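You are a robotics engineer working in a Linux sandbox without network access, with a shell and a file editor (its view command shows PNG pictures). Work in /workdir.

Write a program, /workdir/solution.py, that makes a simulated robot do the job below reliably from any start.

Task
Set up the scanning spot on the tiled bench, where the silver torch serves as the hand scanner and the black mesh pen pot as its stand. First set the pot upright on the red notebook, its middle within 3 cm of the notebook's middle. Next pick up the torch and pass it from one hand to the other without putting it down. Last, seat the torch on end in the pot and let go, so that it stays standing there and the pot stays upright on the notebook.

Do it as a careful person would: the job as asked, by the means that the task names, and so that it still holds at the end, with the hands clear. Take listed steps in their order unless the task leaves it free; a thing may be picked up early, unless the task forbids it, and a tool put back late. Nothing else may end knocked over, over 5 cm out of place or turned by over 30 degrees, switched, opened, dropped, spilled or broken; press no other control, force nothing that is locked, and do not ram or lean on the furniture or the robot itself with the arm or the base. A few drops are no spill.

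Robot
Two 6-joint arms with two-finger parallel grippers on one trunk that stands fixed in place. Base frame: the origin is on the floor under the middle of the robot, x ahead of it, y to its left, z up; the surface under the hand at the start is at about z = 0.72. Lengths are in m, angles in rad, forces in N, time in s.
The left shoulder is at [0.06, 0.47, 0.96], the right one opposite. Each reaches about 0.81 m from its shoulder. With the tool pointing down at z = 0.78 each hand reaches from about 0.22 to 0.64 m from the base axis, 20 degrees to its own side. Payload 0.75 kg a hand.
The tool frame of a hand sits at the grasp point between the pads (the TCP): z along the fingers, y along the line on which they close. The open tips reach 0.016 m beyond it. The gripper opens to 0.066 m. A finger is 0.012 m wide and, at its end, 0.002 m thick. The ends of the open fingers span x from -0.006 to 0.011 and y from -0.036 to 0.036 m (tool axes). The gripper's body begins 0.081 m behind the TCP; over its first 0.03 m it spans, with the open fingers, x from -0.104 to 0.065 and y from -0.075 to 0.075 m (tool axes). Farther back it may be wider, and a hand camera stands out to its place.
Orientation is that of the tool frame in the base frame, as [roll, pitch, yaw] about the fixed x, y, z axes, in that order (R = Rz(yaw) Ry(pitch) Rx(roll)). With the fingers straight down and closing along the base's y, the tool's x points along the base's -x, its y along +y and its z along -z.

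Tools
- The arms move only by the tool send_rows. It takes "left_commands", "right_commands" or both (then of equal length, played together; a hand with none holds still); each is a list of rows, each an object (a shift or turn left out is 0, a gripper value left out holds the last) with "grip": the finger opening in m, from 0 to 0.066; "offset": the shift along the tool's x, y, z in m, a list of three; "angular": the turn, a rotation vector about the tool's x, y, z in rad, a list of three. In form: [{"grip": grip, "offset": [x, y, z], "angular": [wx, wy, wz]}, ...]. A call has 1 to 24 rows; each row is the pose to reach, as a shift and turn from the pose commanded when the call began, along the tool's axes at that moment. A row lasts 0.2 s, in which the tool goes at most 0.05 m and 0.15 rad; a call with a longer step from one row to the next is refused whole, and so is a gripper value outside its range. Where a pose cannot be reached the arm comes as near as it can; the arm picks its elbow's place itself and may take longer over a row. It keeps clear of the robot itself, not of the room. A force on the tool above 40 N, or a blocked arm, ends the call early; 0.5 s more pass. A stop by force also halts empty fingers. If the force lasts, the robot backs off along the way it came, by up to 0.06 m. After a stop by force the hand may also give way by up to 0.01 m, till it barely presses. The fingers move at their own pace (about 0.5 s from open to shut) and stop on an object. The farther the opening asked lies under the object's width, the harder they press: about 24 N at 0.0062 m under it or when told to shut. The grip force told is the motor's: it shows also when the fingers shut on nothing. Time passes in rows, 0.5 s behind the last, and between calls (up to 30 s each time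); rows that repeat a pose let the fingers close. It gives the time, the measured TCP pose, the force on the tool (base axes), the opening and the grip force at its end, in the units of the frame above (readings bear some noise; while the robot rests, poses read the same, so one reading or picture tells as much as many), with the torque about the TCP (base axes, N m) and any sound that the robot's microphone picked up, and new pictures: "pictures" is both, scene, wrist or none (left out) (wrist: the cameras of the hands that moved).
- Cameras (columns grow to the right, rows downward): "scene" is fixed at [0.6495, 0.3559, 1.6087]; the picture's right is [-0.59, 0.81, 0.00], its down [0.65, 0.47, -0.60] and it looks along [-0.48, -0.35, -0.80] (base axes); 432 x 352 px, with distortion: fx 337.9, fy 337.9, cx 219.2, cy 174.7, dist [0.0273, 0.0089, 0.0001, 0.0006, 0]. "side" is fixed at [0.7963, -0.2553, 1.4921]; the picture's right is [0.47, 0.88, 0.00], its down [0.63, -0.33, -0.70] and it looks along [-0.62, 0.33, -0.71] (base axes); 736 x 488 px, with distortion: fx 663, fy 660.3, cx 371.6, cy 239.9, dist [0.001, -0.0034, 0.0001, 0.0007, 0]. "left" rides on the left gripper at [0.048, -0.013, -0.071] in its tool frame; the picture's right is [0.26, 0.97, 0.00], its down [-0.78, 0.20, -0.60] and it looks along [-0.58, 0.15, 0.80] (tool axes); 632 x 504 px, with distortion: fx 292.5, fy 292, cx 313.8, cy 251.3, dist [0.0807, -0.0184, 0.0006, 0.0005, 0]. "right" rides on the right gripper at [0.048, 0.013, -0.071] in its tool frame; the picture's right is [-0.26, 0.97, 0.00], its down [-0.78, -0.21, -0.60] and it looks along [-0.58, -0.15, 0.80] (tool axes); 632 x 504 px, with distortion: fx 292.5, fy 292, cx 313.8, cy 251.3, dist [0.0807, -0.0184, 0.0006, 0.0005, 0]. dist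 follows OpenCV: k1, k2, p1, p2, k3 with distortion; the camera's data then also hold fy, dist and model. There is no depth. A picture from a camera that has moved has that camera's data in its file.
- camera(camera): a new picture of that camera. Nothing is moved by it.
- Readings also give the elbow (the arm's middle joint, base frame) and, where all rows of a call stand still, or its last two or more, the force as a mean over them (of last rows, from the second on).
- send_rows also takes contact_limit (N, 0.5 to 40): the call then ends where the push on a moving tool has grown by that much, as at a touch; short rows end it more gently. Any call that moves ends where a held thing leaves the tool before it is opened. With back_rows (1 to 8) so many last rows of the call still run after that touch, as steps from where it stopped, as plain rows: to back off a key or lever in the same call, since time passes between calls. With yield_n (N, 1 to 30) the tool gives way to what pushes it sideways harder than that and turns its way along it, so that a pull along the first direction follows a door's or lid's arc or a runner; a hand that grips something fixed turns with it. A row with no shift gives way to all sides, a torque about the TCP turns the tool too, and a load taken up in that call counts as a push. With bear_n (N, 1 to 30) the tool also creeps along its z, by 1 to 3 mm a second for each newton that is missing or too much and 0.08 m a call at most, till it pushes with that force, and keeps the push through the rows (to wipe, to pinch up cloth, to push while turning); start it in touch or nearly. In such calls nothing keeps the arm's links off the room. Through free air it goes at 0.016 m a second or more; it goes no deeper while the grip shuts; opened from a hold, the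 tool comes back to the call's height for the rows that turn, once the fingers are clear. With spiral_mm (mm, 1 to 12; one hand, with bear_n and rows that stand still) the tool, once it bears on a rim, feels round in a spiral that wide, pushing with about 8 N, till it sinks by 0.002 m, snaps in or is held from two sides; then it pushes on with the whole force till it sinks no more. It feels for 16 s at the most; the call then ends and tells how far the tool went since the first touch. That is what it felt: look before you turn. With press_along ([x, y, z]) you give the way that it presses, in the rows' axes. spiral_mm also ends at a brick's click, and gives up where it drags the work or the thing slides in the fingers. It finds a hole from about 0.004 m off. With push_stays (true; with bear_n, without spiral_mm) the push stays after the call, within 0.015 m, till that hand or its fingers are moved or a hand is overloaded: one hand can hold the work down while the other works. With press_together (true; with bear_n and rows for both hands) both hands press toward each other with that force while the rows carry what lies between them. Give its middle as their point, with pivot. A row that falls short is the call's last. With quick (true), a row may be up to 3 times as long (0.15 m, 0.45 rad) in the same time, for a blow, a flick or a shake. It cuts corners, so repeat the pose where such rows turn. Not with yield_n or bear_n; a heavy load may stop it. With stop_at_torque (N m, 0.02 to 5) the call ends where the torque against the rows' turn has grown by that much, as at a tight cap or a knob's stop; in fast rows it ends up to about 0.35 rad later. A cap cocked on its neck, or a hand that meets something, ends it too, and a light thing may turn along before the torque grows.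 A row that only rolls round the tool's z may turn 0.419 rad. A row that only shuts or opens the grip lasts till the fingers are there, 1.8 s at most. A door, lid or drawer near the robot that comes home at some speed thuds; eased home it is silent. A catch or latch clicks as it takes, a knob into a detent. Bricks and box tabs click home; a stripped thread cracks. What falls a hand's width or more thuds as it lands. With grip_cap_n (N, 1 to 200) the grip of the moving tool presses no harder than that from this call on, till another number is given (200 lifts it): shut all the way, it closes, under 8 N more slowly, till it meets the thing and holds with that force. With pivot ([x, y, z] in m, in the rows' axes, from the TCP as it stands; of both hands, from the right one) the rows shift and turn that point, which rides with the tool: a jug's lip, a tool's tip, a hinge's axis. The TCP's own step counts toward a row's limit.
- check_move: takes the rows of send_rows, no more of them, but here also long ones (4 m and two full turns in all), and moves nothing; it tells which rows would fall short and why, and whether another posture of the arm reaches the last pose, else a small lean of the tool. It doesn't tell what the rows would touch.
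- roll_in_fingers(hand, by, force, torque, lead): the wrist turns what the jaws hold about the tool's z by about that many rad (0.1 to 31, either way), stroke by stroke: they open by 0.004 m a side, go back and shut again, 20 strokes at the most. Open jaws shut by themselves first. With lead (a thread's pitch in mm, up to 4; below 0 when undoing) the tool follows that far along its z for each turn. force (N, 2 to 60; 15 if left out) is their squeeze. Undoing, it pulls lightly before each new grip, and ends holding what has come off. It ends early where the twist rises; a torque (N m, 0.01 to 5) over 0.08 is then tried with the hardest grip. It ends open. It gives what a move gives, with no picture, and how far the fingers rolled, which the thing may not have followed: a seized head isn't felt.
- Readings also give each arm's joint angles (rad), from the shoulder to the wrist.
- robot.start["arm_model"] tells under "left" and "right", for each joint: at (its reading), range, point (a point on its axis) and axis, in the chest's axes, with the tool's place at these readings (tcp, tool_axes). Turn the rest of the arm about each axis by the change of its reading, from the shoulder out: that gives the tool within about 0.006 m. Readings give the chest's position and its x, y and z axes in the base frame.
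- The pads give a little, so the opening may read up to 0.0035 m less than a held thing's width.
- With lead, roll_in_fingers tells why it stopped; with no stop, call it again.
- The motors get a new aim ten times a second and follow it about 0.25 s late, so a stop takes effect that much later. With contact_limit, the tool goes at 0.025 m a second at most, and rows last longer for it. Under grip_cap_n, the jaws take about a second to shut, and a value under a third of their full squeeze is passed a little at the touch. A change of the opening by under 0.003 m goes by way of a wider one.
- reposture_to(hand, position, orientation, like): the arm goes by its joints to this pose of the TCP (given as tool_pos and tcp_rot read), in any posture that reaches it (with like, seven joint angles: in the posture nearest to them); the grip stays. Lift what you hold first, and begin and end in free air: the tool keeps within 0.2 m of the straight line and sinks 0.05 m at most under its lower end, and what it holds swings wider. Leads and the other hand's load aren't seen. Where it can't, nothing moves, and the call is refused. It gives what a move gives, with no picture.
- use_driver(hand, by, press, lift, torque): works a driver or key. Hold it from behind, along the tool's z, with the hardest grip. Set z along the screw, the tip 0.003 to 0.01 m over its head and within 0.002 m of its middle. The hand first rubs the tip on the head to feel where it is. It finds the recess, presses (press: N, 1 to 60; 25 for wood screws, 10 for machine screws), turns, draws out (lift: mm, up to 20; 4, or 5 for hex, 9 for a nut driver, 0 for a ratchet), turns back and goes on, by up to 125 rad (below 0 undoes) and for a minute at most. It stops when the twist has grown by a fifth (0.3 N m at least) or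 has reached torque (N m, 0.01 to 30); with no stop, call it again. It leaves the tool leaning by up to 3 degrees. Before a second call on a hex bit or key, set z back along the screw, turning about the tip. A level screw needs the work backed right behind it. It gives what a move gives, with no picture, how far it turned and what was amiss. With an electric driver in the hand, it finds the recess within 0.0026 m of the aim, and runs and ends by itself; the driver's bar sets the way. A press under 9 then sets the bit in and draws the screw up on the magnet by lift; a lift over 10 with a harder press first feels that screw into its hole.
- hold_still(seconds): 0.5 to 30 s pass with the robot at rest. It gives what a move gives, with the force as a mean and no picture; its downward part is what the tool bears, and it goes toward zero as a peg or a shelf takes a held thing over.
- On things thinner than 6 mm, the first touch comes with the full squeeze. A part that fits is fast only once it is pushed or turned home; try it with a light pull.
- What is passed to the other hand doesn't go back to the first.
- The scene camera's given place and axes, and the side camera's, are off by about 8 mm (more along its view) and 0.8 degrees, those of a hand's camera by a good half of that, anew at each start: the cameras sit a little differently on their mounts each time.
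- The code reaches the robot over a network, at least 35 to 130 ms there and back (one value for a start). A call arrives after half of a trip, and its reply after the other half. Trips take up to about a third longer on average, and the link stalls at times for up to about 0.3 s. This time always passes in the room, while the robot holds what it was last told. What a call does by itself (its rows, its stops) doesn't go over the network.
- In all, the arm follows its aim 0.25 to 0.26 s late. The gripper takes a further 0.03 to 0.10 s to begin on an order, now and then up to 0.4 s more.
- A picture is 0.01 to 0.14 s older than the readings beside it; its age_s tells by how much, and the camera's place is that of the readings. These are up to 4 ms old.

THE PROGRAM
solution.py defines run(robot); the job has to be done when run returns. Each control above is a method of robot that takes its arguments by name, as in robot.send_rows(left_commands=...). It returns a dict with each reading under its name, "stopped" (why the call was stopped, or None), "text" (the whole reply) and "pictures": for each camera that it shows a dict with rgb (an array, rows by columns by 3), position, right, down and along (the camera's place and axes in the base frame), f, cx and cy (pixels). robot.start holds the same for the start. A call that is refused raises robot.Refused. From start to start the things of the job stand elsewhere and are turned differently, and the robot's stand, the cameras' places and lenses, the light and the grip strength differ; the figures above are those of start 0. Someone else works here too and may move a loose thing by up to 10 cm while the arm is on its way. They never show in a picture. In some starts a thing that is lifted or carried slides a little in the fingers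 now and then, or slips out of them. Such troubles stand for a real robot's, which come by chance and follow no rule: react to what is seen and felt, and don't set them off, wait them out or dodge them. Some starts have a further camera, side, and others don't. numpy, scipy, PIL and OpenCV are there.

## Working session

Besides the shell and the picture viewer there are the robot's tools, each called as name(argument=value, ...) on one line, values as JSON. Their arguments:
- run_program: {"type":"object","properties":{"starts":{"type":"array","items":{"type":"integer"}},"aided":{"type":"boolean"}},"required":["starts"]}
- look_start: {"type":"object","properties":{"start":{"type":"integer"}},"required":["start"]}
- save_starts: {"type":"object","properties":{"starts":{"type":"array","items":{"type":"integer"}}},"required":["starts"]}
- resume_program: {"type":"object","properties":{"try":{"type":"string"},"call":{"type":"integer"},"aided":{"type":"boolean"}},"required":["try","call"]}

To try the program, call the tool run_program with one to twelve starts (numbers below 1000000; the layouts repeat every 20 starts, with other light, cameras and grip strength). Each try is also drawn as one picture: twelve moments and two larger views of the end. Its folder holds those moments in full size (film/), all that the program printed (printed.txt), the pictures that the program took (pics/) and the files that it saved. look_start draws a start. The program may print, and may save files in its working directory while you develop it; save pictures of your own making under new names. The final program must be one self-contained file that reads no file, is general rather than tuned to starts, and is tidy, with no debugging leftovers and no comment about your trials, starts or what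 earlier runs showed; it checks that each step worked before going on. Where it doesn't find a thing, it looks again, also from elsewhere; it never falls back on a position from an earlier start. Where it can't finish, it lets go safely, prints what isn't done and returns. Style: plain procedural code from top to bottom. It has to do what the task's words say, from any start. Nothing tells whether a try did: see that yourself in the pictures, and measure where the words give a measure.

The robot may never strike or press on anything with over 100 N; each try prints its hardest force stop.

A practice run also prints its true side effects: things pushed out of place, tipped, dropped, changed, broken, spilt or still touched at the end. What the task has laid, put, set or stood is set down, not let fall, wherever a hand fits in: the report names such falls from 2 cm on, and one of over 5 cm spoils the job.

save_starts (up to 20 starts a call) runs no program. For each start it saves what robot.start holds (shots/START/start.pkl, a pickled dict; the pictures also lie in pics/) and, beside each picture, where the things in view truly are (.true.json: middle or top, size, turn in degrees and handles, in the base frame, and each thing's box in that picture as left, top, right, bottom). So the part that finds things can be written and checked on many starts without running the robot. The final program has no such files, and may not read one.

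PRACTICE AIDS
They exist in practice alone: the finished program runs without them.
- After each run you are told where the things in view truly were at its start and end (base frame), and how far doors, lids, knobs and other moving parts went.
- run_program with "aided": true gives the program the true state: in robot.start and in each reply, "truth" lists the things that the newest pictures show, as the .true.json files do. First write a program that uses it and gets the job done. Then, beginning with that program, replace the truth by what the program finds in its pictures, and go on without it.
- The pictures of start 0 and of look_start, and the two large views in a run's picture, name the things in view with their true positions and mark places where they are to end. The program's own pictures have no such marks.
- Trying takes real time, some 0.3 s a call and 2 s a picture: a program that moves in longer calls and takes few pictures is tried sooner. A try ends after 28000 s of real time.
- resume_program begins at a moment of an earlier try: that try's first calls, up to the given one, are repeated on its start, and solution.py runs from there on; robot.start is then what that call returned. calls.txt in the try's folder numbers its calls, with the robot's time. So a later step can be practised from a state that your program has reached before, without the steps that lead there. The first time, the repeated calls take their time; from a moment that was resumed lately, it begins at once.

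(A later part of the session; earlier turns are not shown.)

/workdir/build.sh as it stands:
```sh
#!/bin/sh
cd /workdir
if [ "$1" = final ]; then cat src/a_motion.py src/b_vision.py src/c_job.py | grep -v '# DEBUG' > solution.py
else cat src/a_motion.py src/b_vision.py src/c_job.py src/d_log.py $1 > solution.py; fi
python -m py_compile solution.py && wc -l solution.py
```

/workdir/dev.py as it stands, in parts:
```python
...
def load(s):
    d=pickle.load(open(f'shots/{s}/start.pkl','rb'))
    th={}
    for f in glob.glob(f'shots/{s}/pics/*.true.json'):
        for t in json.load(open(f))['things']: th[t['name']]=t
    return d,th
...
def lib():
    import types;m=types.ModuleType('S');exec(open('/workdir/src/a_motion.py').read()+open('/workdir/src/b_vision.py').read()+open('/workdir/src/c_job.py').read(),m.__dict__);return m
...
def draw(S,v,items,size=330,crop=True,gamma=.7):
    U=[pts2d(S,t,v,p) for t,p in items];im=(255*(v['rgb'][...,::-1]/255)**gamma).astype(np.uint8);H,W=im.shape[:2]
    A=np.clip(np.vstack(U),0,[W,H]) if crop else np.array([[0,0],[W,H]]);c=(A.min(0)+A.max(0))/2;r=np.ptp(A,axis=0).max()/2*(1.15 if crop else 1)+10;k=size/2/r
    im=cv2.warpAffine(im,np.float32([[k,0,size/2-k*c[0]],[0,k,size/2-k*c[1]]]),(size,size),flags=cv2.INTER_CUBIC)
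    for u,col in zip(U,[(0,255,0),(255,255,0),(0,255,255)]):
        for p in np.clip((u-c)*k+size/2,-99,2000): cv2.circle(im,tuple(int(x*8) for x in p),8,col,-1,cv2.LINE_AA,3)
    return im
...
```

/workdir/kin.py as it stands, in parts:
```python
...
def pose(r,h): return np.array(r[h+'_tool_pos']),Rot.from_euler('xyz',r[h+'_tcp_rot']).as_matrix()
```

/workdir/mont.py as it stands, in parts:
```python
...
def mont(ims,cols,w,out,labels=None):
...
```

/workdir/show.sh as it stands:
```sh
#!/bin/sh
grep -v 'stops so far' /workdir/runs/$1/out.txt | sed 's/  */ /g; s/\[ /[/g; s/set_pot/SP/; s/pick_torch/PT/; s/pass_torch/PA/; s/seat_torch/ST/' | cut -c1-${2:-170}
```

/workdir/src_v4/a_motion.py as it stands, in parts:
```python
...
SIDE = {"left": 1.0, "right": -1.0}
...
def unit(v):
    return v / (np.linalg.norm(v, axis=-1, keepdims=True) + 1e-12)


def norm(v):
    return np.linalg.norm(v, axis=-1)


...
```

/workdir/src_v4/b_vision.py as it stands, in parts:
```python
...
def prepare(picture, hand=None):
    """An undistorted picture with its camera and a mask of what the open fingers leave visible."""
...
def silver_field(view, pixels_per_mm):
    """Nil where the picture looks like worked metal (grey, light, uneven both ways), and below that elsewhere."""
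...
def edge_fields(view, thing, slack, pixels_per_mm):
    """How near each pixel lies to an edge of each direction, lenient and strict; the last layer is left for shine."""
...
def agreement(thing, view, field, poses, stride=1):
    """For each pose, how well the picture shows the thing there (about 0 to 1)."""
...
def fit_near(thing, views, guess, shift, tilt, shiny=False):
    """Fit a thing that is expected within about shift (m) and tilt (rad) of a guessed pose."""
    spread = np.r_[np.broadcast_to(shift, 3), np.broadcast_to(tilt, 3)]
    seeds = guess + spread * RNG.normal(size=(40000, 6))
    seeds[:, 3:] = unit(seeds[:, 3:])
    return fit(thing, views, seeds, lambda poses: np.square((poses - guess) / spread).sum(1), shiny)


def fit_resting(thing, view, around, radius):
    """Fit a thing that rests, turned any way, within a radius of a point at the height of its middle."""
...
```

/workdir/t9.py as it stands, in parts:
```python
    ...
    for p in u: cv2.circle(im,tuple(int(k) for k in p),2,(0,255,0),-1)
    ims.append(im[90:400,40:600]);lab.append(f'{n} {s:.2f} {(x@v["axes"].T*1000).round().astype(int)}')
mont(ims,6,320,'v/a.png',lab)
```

View /workdir/v/m.png

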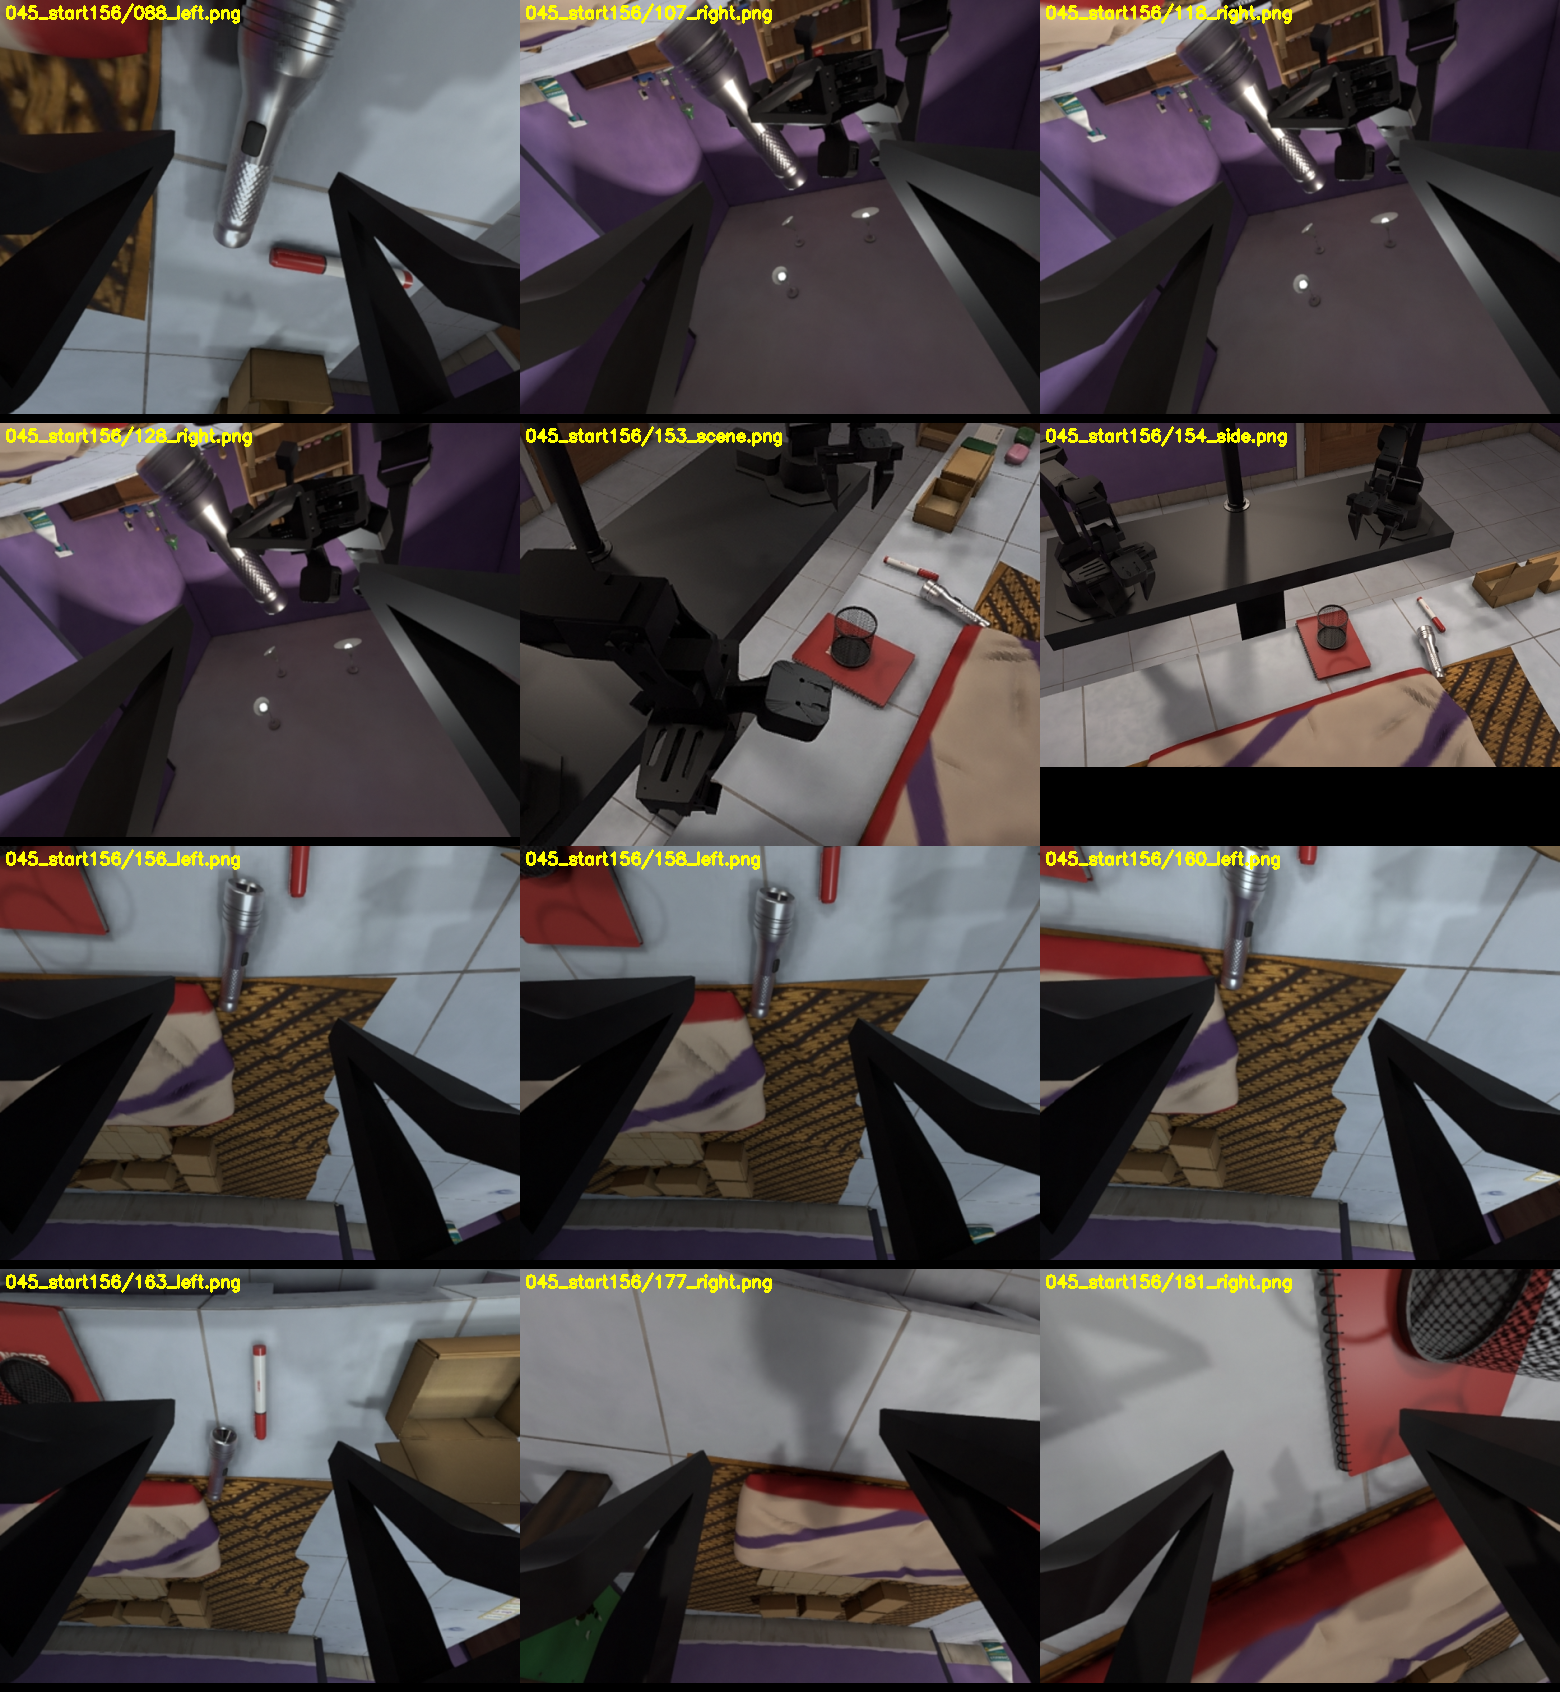

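```bash
cd /workdir; cat dev.py; cat t30.py; cat t33.py; ls -la /tmp/ds*.pkl; nproc; free -g | head -2
```

```text
import pickle,json,glob,numpy as np,cv2
from mont import mont
def load(s):
    d=pickle.load(open(f'shots/{s}/start.pkl','rb'))
    th={}
    for f in glob.glob(f'shots/{s}/pics/*.true.json'):
        for t in json.load(open(f))['things']: th[t['name']]=t
    return d,th
def proj(p,X):
    R=np.array([p['right'],p['down'],p['along']]);c=(np.asarray(X)-p['position'])@R.T
    x=c[...,0]/c[...,2];y=c[...,1]/c[...,2];r2=x*x+y*y;k1,k2,p1,p2,k3=p['dist'];g=1+k1*r2+k2*r2*r2
    return np.stack([p['f']*(x*g+2*p1*x*y+p2*(r2+2*x*x))+p['cx'],p['fy']*(y*g+p1*(r2+2*y*y)+2*p2*x*y)+p['cy']],-1)
def poly(im,uv,col,k=1,closed=True):
    uv=np.clip(uv,-3000,3000)
    cv2.polylines(im,[np.int32(((uv+.5)*k-.5)*16)],closed,col,1,cv2.LINE_AA,4)
def truth_overlay(p,th,k=1):
    im=cv2.resize(p['rgb'][...,::-1].copy(),None,fx=k,fy=k,interpolation=cv2.INTER_CUBIC)
    a=np.linspace(0,2*np.pi,60);c=np.array(th['pen pot']['centre'])
    for dz in(-.049,.049): poly(im,proj(p,c+np.stack([.04*np.cos(a),.04*np.sin(a),0*a+dz],1)),(0,255,0),k)
    for n,dz in(('notebook',.0065),('torch',0)):
        t=th[n];y=np.radians(t['yaw']);u=np.array([np.cos(y),np.sin(y),0]);v=np.array([-u[1],u[0],0])
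        poly(im,proj(p,np.array([np.array(t['centre'])+[0,0,dz]+i*u*t['size'][0]/2+j*v*t['size'][1]/2 for i,j in((1,1),(1,-1),(-1,-1),(-1,1))])),(0,255,0),k)
    return im
def log(run):
    L=pickle.load(open(f'runs/{run}/log.pkl','rb'))
    for e in L:
        e['pic']['rgb']=cv2.imdecode(e['pic']['png'],1);e['th']={t['name']:t for t in e['readings'].get('truth',[])}
    return L
def lib():
    import types;m=types.ModuleType('S');exec(open('/workdir/src/a_motion.py').read()+open('/workdir/src/b_vision.py').read()+open('/workdir/src/c_job.py').read(),m.__dict__);return m
def pts2d(S,thing,v,pose):
    m=((pose[:3]-v['place'])@v['axes'].T)[None];a=(pose[3:]@v['axes'].T)[None]
    if thing=='notebook':
        P=m+S.BOOK_PROBES[:40,:2]*[1.04,1.03]@np.stack([S.unit(np.cross(a[0],v['axes'][:,2])),a[0]])
    else: P=S.outline(thing.split()[-1],m,a)[0][0]
    return (P@v['matrix'].T)[:,:2]/np.maximum(P[:,2:],1e-3)
def draw(S,v,items,size=330,crop=True,gamma=.7):
    U=[pts2d(S,t,v,p) for t,p in items];im=(255*(v['rgb'][...,::-1]/255)**gamma).astype(np.uint8);H,W=im.shape[:2]
    A=np.clip(np.vstack(U),0,[W,H]) if crop else np.array([[0,0],[W,H]]);c=(A.min(0)+A.max(0))/2;r=np.ptp(A,axis=0).max()/2*(1.15 if crop else 1)+10;k=size/2/r
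    im=cv2.warpAffine(im,np.float32([[k,0,size/2-k*c[0]],[0,k,size/2-k*c[1]]]),(size,size),flags=cv2.INTER_CUBIC)
    for u,col in zip(U,[(0,255,0),(255,255,0),(0,255,255)]):
        for p in np.clip((u-c)*k+size/2,-99,2000): cv2.circle(im,tuple(int(x*8) for x in p),8,col,-1,cv2.LINE_AA,3)
    return im
def truepose(th,thing):
    t=th[{'pot':'pen pot'}.get(thing,thing)];y=np.radians(t['yaw']+(90 if thing=='notebook' else 0));c=np.array(t['centre'])
    return np.r_[c,0,0,1] if thing=='pot' else np.r_[c+[0,0,.007 if thing=='notebook' else -.003],np.cos(y),np.sin(y),0]
np.set_printoptions(suppress=True,linewidth=200)
import os; os.environ['OMP_NUM_THREADS']=os.environ['OPENBLAS_NUM_THREADS']='1'
import glob,pickle,sys,cv2,numpy as np
cv2.setNumThreads(1)
import solution_v3 as S
def build():
    D=[]
    for f in sorted(glob.glob('runs/0*_start*/log.pkl')):
        if int(f[5:8])<12: continue
        L=pickle.load(open(f,'rb'))
        for k,e in enumerate(L):
            T={t['name']:t for t in e['readings'].get('truth') or []}
            t=T.get('torch')
            if not t or not .735<t['centre'][2]<.76: continue
            tag=e['tag']
            hand=e['cam'] in S.SIDE
            if hand and e['fits'] and ('find' in tag or 'pot_offset' in tag) or (not hand and tag.startswith('pick_torch>find')) or (hand and tag.startswith('pick_torch>line_up') and e['fits']):
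                kind='fixed' if not hand else 'line' if 'line_up' in tag else 'find' if tag.startswith('pick_torch') else 'other'
                D.append(dict(name=f"{f[5:-8]}#{k}",kind=kind,cam=e['cam'],pic=e['pic'],place=e['fits'][0][3] if hand else None,torch=t))
    pickle.dump(D,open('/tmp/ds.pkl','wb'));return D
def view_of(d,S=S):
    p=dict(d['pic']);p['rgb']=cv2.imdecode(p['png'],1)
    v=S.prepare(p,d['cam'] if d['cam'] in S.SIDE else None)
    if d['place'] is not None: v['place']=np.array(d['place'])
    return v
def aim(d,v):
    if d['kind']=='fixed': return S.at_height(S.SURVEY.mean(0),S.TORCH_Z),0.6
    if d['kind']=='line': return S.at_height(np.array(d['torch']['centre']),S.TORCH_Z),0.12
    ray=np.array([-0.03*S.SIDE[d['cam']],-0.42,1])@v['axes']
    return v['place']+ray*(S.TORCH_Z-v['place'][2])/ray[2],0.22
def truth(d):
    a=np.radians(d['torch']['yaw']);return np.r_[d['torch']['centre'][:2],d['torch']['centre'][2]-.003,np.cos(a),np.sin(a),.05]
def one(d,S=S):
    v=view_of(d,S);t=truth(d);c,r=aim(d,v);fit=S.fit;out={}
    for key in('true','false'):
        if key=='true' and d['kind']=='other': continue
        def f(thing,views,seeds,doubt,shiny):
            bad=(lambda p:(S.norm((p-t)[:,:2])>.06)|(p[:,3:]@t[3:]<.9)) if key=='true' else (lambda p:S.norm((p-t)[:,:2])<.075)
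            return fit(thing,views,seeds[~bad(seeds)],lambda p:doubt(p)+100*bad(p),shiny)
        S.fit=f
        try: out[key]=S.fit_resting('torch',v,*((S.at_height(t[:3],S.TORCH_Z),.06) if key=='true' else (c,r)))
        except Exception as e: pass
        S.fit=fit
    return out
if __name__=='__main__':
    from multiprocessing import Pool
    from collections import Counter
    D=build();print(Counter(d['kind'] for d in D))
    rng=np.random.default_rng(0)
    D=[d for d in D if d['name'][:3]=='041' or rng.random()<{'find':1,'other':.2,'line':.3,'fixed':.3}[d['kind']]]
    pickle.dump(D,open('/tmp/ds.pkl','wb'));print(len(D))
    R=Pool(os.cpu_count()).map(one,D,1);pickle.dump(R,open('/tmp/r0.pkl','wb'))
    for kind in('find','other','line','fixed'):
        for key in('true','false'):
            s=[r[key][1] for d,r in zip(D,R) if d['kind']==kind and key in r]
            if s: print(kind,key,len(s),np.percentile(s,[0,2,5,10,50,90,95,98,100]).round(2))
    for d,r in zip(D,R):
        if d['name'] in('041_start139#12','041_start123#10'): print(d['name'],{k:round(v[1],2) for k,v in r.items()})
from t30 import *
import cand
from multiprocessing import Pool
def g(d): return one(d,cand)
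D=pickle.load(open('/tmp/ds.pkl','rb'));R0=pickle.load(open('/tmp/r0.pkl','rb'))
R=Pool(2).map(g,D,1);pickle.dump(R,open('/tmp/r1.pkl','wb'))
for kind in('find','other','line','fixed'):
    for key in('true','false'):
        s=[r[key][1] for d,r in zip(D,R) if d['kind']==kind and key in r]
        if s: print(kind,key,len(s),np.percentile(s,[0,2,5,10,50,90,95,98,100]).round(2))
    if kind!='other':
        print('  false wins old/new',[sum(r['false'][1]>r['true'][1] for d,r in zip(D,X) if d['kind']==kind) for X in(R0,R)],
              'pose change mm',np.percentile([1000*S.norm((a['true'][0]-b['true'][0])[:3]) for d,a,b in zip(D,R0,R) if d['kind']==kind and a['true'][1]>.3],[50,90,100]).round(1))
-rw-r--r-- 1 agent agent 122795373 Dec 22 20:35 /tmp/ds.pkl
2
               total        used        free      shared  buff/cache   available
Mem:               3           0           3           0           0           3
```

```bash
cd /workdir && cat > t40.py <<'E'
import os; os.environ['OMP_NUM_THREADS']=os.environ['OPENBLAS_NUM_THREADS']='1'
from dev import *
def pic(f):
    p=json.load(open(f[:-4]+'.json'));p['rgb']=cv2.imread(f)[...,::-1].copy();return p
def vw(S,f):
    cam=f[:-4].split('_')[-1];return S.prepare(pic(f),cam if cam in S.SIDE else None)
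def parts(S,v,pose):
    scale=min(0.001*v['matrix'][0,0]/S.norm(pose[:3]-v['place']),3);slack=int(np.clip(6*scale,3,10))
    f=S.edge_fields(v,'torch',slack,scale);a=S.agreement('torch',v,f[1],pose[None])[0]
    f[:,-1]=0.4*S.silver_field(v,scale)+.07
    return round(float(a),2),round(float(S.agreement('torch',v,f[1],pose[None])[0]-a),2)
if __name__=='__main__':
    S=lib();P='runs/045_start156/pics/';ims=[];lab=[]
    for n in('107_right','118_right','128_right'):
        v=vw(S,P+n+'.png')
        ray=lambda u,w:S.unit(np.array([(u-313.8)/292.5,(w-251.3)/292,1]))@v['axes']
        g=np.r_[v['place']+.21*ray(280,135),0,0,-1]
        p,s=S.fit_near('torch',[v],g,.03,.35);print(n,p.round(3),round(s,2),'off upright deg',np.degrees(np.arccos(-p[5])).round(), 'in cam',((p[:3]-v['place'])@v['axes'].T).round(3),(p[3:]@v['axes'].T).round(2))
        ims.append(draw(S,v,[('torch',p)],380));lab.append(f'{n} {s:.2f}')
    t=np.r_[.513,.345,.739,np.cos(np.radians(168)),np.sin(np.radians(168)),.05]
    for n in('156_left','158_left','160_left','163_left','165_left','167_left','170_right','173_right','175_right'):
        v=vw(S,P+n+'.png');cam=n[4:]
        ray=np.array([-0.03*S.SIDE[cam],-0.42,1])@v['axes'];c=v['place']+ray*(S.TORCH_Z-v['place'][2])/ray[2]
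        p,s=S.fit_resting('torch',v,c,.22);print(n,p.round(3),round(s,2),parts(S,v,p))
        ims.append(draw(S,v,[('torch',p)],380));lab.append(f'{n} {s:.2f}')
    mont(ims,4,340,'v/m.png',lab)
E
python t40.py
```

```text
107_right [ 0.375 -0.053  0.946  0.182 -0.274 -0.945] 0.52 off upright deg 19.0 in cam [-0.022 -0.075  0.222] [-0.5  -0.55 -0.67]
118_right [ 0.37  -0.06   0.94   0.167 -0.304 -0.938] 0.49 off upright deg 20.0 in cam [-0.023 -0.071  0.219] [-0.51 -0.54 -0.68]
128_right [ 0.379 -0.054  0.947  0.198 -0.293 -0.935] 0.52 off upright deg 21.0 in cam [-0.022 -0.074  0.222] [-0.52 -0.55 -0.65]
156_left [ 0.521  0.343  0.745 -0.98   0.169  0.102] 0.3 (0.31, -0.01)
158_left [ 0.522  0.345  0.739 -0.976  0.213  0.053] 0.3 (0.33, -0.02)
160_left [ 0.525  0.343  0.735 -0.978  0.186  0.094] 0.27 (0.28, -0.0)
163_left [ 0.528  0.355  0.739 -0.976  0.22  -0.013] 0.33 (0.37, -0.15)
165_left [ 0.511  0.338  0.735 -0.981  0.185  0.056] 0.31 (0.37, -0.05)
167_left [ 0.399  0.009  0.726 -0.996  0.069  0.065] 0.37 (0.36, 0.0)
170_right [ 0.38   0.039  0.738 -0.995  0.09   0.051] 0.06 (0.25, -0.18)
173_right [0.279 0.062 0.741 0.059 0.998 0.016] 0.13 (0.26, -0.14)
175_right [ 0.614 -0.518  0.738  0.999 -0.013  0.049] 0.13 (0.35, -0.22)
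```

View /workdir/v/m.png

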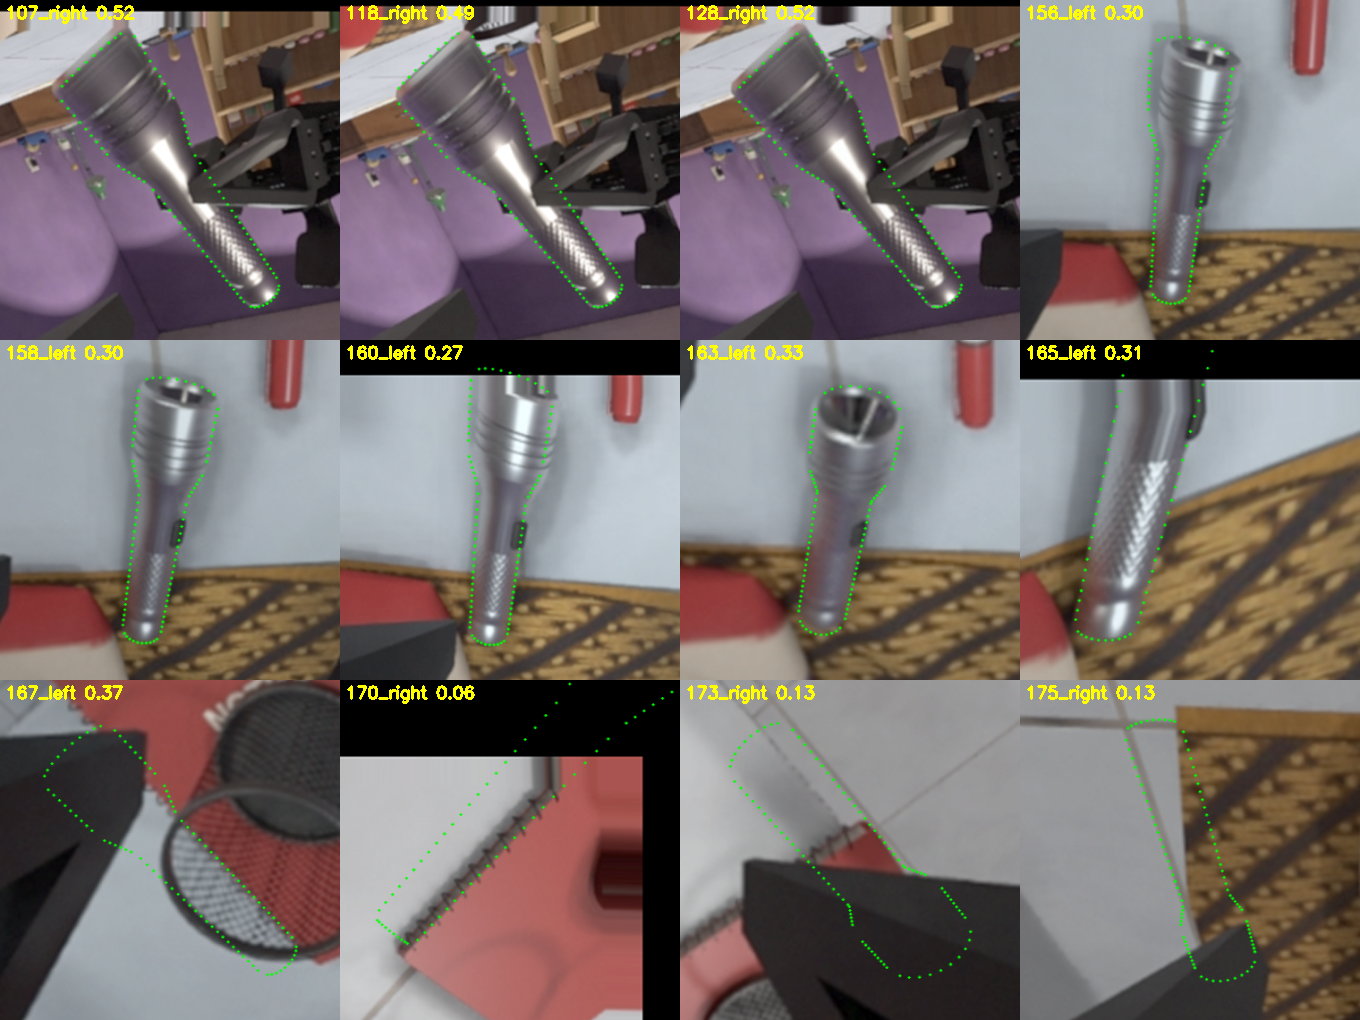

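```bash
cd /workdir && ./build.sh
```

```text
1107 solution.py
```

run_program(starts=[156,145], aided=true)

```text
start 156: the program ran to its end; ended at 213 s after 118 calls; force stops 0; side effects: none; picture: runs/046_start156/film.png
truly, at the start (base frame, m): pen pot middle [0.351, -0.195, 0.769], turned 52.0 degrees; notebook middle [0.375, 0.107, 0.726], turned 87.0 degrees; torch middle [0.488, 0.318, 0.742], turned -90.0 degrees; low wooden cupboard middle [1.097, -0.912, 0.95], turned -90.0 degrees; marker pen middle [0.38, 0.419, 0.729], turned 0.0 degrees
truly, at the end (base frame, m): pen pot middle [0.361, 0.113, 0.782], turned 107.0 degrees; notebook middle [0.375, 0.107, 0.726], turned 87.0 degrees; torch middle [0.356, 0.117, 0.819], turned -82.0 degrees; low wooden cupboard middle [1.097, -0.912, 0.95], turned -90.0 degrees; first lid wing of the open box middle [0.423, 0.594, 0.819], turned to 6.0 degrees (shut 90.0, open 0.0); marker pen middle [0.38, 0.419, 0.729], turned 0.0 degrees; tuck flap of the open box middle [0.433, 0.68, 0.884], turned to 4.0 degrees (shut 90.0, open 0.0); lid of the open box middle [0.425, 0.68, 0.823], turned to -8.0 degrees (shut 90.0, open -10.0); first side wall of the open box middle [0.365, 0.608, 0.748], turned to 90.0 degrees (shut 90.0, open 0.0)
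truly, parts that move: first lid wing of the open box turns from 90 (shut) to 0 (open) degrees: 6 at the start, 6 to 6 on the way, 6 at the end; tuck flap of the open box turns from 90 (shut) to 0 (open) degrees: 4 at the start, 4 to 4 on the way, 4 at the end; lid of the open box turns from 90 (shut) to -10 (open) degrees: -8 at the start, -8 to -8 on the way, -8 at the end; first side wall of the open box turns from 90 (shut) to 0 (open) degrees: 90 at the start, 90 to 90 on the way, 90 at the end; rim fold of the open box turns from 90 (shut) to 0 (open) degrees: 90 at the start, 90 to 90 on the way, 90 at the end; back wall of the open box turns from 90 (shut) to 0 (open) degrees: 90 at the start, 90 to 90 on the way, 90 at the end; locking flap of the open box turns from 90 (shut) to 0 (open) degrees: 90 at the start, 90 to 90 on the way, 90 at the end; front wall of the open box turns from 90 (shut) to 0 (open) degrees: 90 at the start, 90 to 90 on the way, 90 at the end
Trying again: the pot is not where it was.
Done.

start 145: the program ran to its end; ended at 181 s after 109 calls; force stops 0; side effects: none; picture: runs/046_start145/film.png
truly, at the start (base frame, m): pen pot middle [0.333, -0.203, 0.769], turned -131.0 degrees; notebook middle [0.428, 0.008, 0.726], turned 99.0 degrees; torch middle [0.629, 0.206, 0.742], turned 176.0 degrees; low wooden cupboard middle [0.237, -1.173, 0.95], turned -135.0 degrees; striped cushion middle [0.582, -0.309, 0.75]
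truly, at the end (base frame, m): pen pot middle [0.425, 0.019, 0.782], turned -128.0 degrees; notebook middle [0.428, 0.008, 0.726], turned 99.0 degrees; torch middle [0.42, 0.02, 0.819], turned -85.0 degrees; low wooden cupboard middle [0.237, -1.173, 0.95], turned -135.0 degrees; striped cushion middle [0.582, -0.309, 0.75]
truly, parts that move: first side wall of the open box turns from 90 (shut) to 0 (open) degrees: 90 at the start, 90 to 90 on the way, 90 at the end; locking flap of the open box turns from 90 (shut) to 0 (open) degrees: 90 at the start, 90 to 90 on the way, 90 at the end; front wall of the open box turns from 90 (shut) to 0 (open) degrees: 90 at the start, 90 to 90 on the way, 90 at the end; first lid wing of the open box turns from 90 (shut) to 0 (open) degrees: 6 at the start, 6 to 6 on the way, 6 at the end; first front ear of the open box turns from 90 (shut) to 0 (open) degrees: 90 at the start, 90 to 90 on the way, 90 at the end; tuck flap of the open box turns from 90 (shut) to 0 (open) degrees: 4 at the start, 4 to 4 on the way, 4 at the end; lid of the open box turns from 90 (shut) to -10 (open) degrees: -8 at the start, -8 to -8 on the way, -8 at the end; rim fold of the open box turns from 90 (shut) to 0 (open) degrees: 90 at the start, 90 to 90 on the way, 90 at the end
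Done.
```

```bash
cd /workdir && cp solution_v4.py solution.py; ./show.sh 046_start156 | grep -n "PT\|PA\|PLAN\|Try" | head -60; grep -n STOP runs/046_start145/out.txt
```

```text
1: PLAN fit_lens [0.001 0.003 -0. ]
2: PLAN fit_lens [-0.005 -0.003 0.006]
13: PLAN plan_pinch [12.962, 'left', [1.0, 0.785, 0.349]]
14: PLAN plan_pinch [2.85, 'right', [-1.0, 0.524, -0.524]]
19:Trying again: the pot is not where it was.
34: PLAN plan_pinch [111.038, 'left', [1.0, 0.785, 0.349]]
35: PLAN plan_pinch [2.933, 'right', [1.0, 0.524, 0.524]]
58: PLAN pot_offset [0.019 0.018 -0. ]
69: PLAN pot_offset [0.004 0.01 -0. ]
77: PLAN pot_offset [-0.014 0.002 -0. ]
78: FIT #19 side PT>find torch 0.65 [483 308 736] [-0. -1. 0.08] err [-5 -10 -6]
79: FIT #19 side PT>find torch 0.61 [488 334 736] [0.04 -0.99 0.12] err [0 16 -6]
80: 116.7 PT>find>look_at>travel repo l [406 348 992] g66.1 F[-13 3 -5] p[361 113 782]t0 t[488 318 742]t0 
81: FIT #20 left PT>find>look_at torch 0.62 [501 320 735] [0.05 -1. 0.05] err [13 2 -7]
82: PLAN plan_clasp [0.077, 'left', [0.009, 3.142, 0.0, 0.0]]
83: PLAN plan_clasp [2186.912, 'right', [0.015, 3.142, 0.873, -0.436]]
84: 120.7 PT>line_up>travel repo l [497 315 854] g66.1 F[-15 6 2] p[361 113 782]t0 t[488 318 742]t0 
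85: 121.9 PT>line_up>settle rows l [506 309 828] g66.1 F[3 0 7] p[361 113 782]t0 t[488 318 742]t0 
86: 122.9 PT>line_up>settle rows l [501 310 823] g66.1 F[3 -2 5] p[361 113 782]t0 t[488 318 742]t0 
87: FIT #21 left PT>line_up torch 0.49 [489 319 733] [0.05 -1. 0.08] err [1 1 -9]
88: FIT #21 left PT>line_up torch 0.50 [489 319 733] [0.05 -1. 0.08] err [1 1 -9]
89: 125.9 PT>line_up>settle rows l [491 312 800] g66.1 F[3 -1 6] p[361 113 782]t0 t[488 318 742]t0 
90: FIT #22 left PT>line_up torch 0.43 [489 319 736] [0.05 -0.99 0.09] err [1 1 -6]
91: FIT #22 left PT>line_up torch 0.43 [489 319 735] [0.05 -0.99 0.09] err [1 1 -7]
92: 128.8 PT>settle rows l [489 310 776] g66.1 F[2 0 6] p[361 113 782]t0 t[488 318 742]t0 
93: 130.2 PT rows l [489 310 751] g66.1 F[4 -1 6] p[361 113 782]t0 t[488 318 742]t0 
94: 131.7 PT rows l [488 310 749] g39.9 F[-4 2 4] p[361 113 782]t0 t[488 318 742]t0 
95: 133.9 PT>touch_down rows l [486 311 736] g39.7 F[-9 4 10] p[361 113 782]t0 t[488 318 742]t0 
96: 136.1 PT>touch_down rows l [487 311 736] g39.2 F[-12 5 9] p[361 113 782]t0 t[488 318 742]t0 
97: 137.1 PT rows l [484 311 737] g40.2 F[4 -2 -4] p[361 113 782]t0 t[488 318 742]t0 
98: 138.5 PT>grip rows l [484 311 737] g26.3 F[7 -2 0] p[361 113 782]t0 t[485 318 742]t1 
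99: 141.3 PT rows l [485 310 912] g26.1 F[0 -1 -11] p[361 113 782]t0 t[485 317 918]t1 
100: 145.1 PA>travel repo l [479 29 968] g25.4 F[14 -15 -4] p[361 113 782]t0 t[483 38 969]t60 
102: 146.6 PA>travel repo l [424 -34 945] g25.4 F[2 -3 4] p[361 113 782]t0 t[434 -21 945]t71 
103: 148.0 PA>travel repo l [349 -60 943] g25.4 F[1 -3 4] p[361 113 782]t0 t[356 -51 943]t83 
104: 152.4 PA>travel repo r [327 -221 928] g66.1 F[4 3 5] p[361 113 782]t0 t[355 -51 941]t83 
105: 153.5 PA>settle rows r [325 -214 929] g66.1 F[8 0 -11] p[361 113 782]t0 t[355 -51 941]t83 
106: 154.5 PA>settle rows r [325 -212 933] g66.1 F[-2 -2 -11] p[361 113 782]t0 t[355 -51 940]t83 
107: FIT #23 right PA torch 0.50 [379 -59 944] [-0.08 0.1 -0.99] err [24 -8 4]
108: 157.3 PA>settle rows r [370 -146 969] g66.1 F[-3 -2 -7] p[361 113 782]t0 t[355 -51 940]t83 
109: FIT #24 right PA torch 0.40 [373 -59 947] [-0.07 0.07 -0.99] err [18 -8 7]
110: 159.7 PA>settle rows r [371 -108 994] g66.1 F[-1 -2 -9] p[361 113 782]t0 t[355 -51 939]t83 
111: 160.7 PA>settle rows r [372 -108 1000] g66.1 F[-1 -2 -9] p[361 113 782]t0 t[355 -51 939]t83 
112: FIT #25 right PA torch 0.38 [369 -58 945] [-0.08 0.08 -0.99] err [14 -7 6]
113: 163.3 PA>settle rows r [372 -61 1011] g66.1 F[-10 -9 3] p[361 113 782]t0 t[355 -51 938]t83 
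114: 164.5 PA>settle rows r [374 -59 996] g66.1 F[-8 -6 3] p[361 113 782]t0 t[354 -51 938]t83 
115: 166.2 PA>grip rows r [372 -58 996] g24.6 F[-8 -5 3] p[361 113 782]t0 t[356 -50 938]t82 
116: 167.6 PA rows l [348 -59 938] g65.2 F[-1 5 2] p[361 113 782]t0 t[356 -50 936]t82 
117: 169.2 PA>withdraw rows l [308 3 941] g65.2 F[7 -11 -10] p[361 113 782]t0 t[357 -50 936]t82 
118: PLAN seat 0.11 [1.07 0.49 1.63 -0. -0.38 -0. ] held [0.051 0. 0.009 0.985 0. 0.174]
129: PLAN seat 1.74 [1.08 0.52 1.48 0.11 -0.11 -0.04] held [0.055 -0.009 0.001 0.949 -0.059 0.31 ]
146: PLAN pot_offset [-0.014 0.002 -0. ]
```

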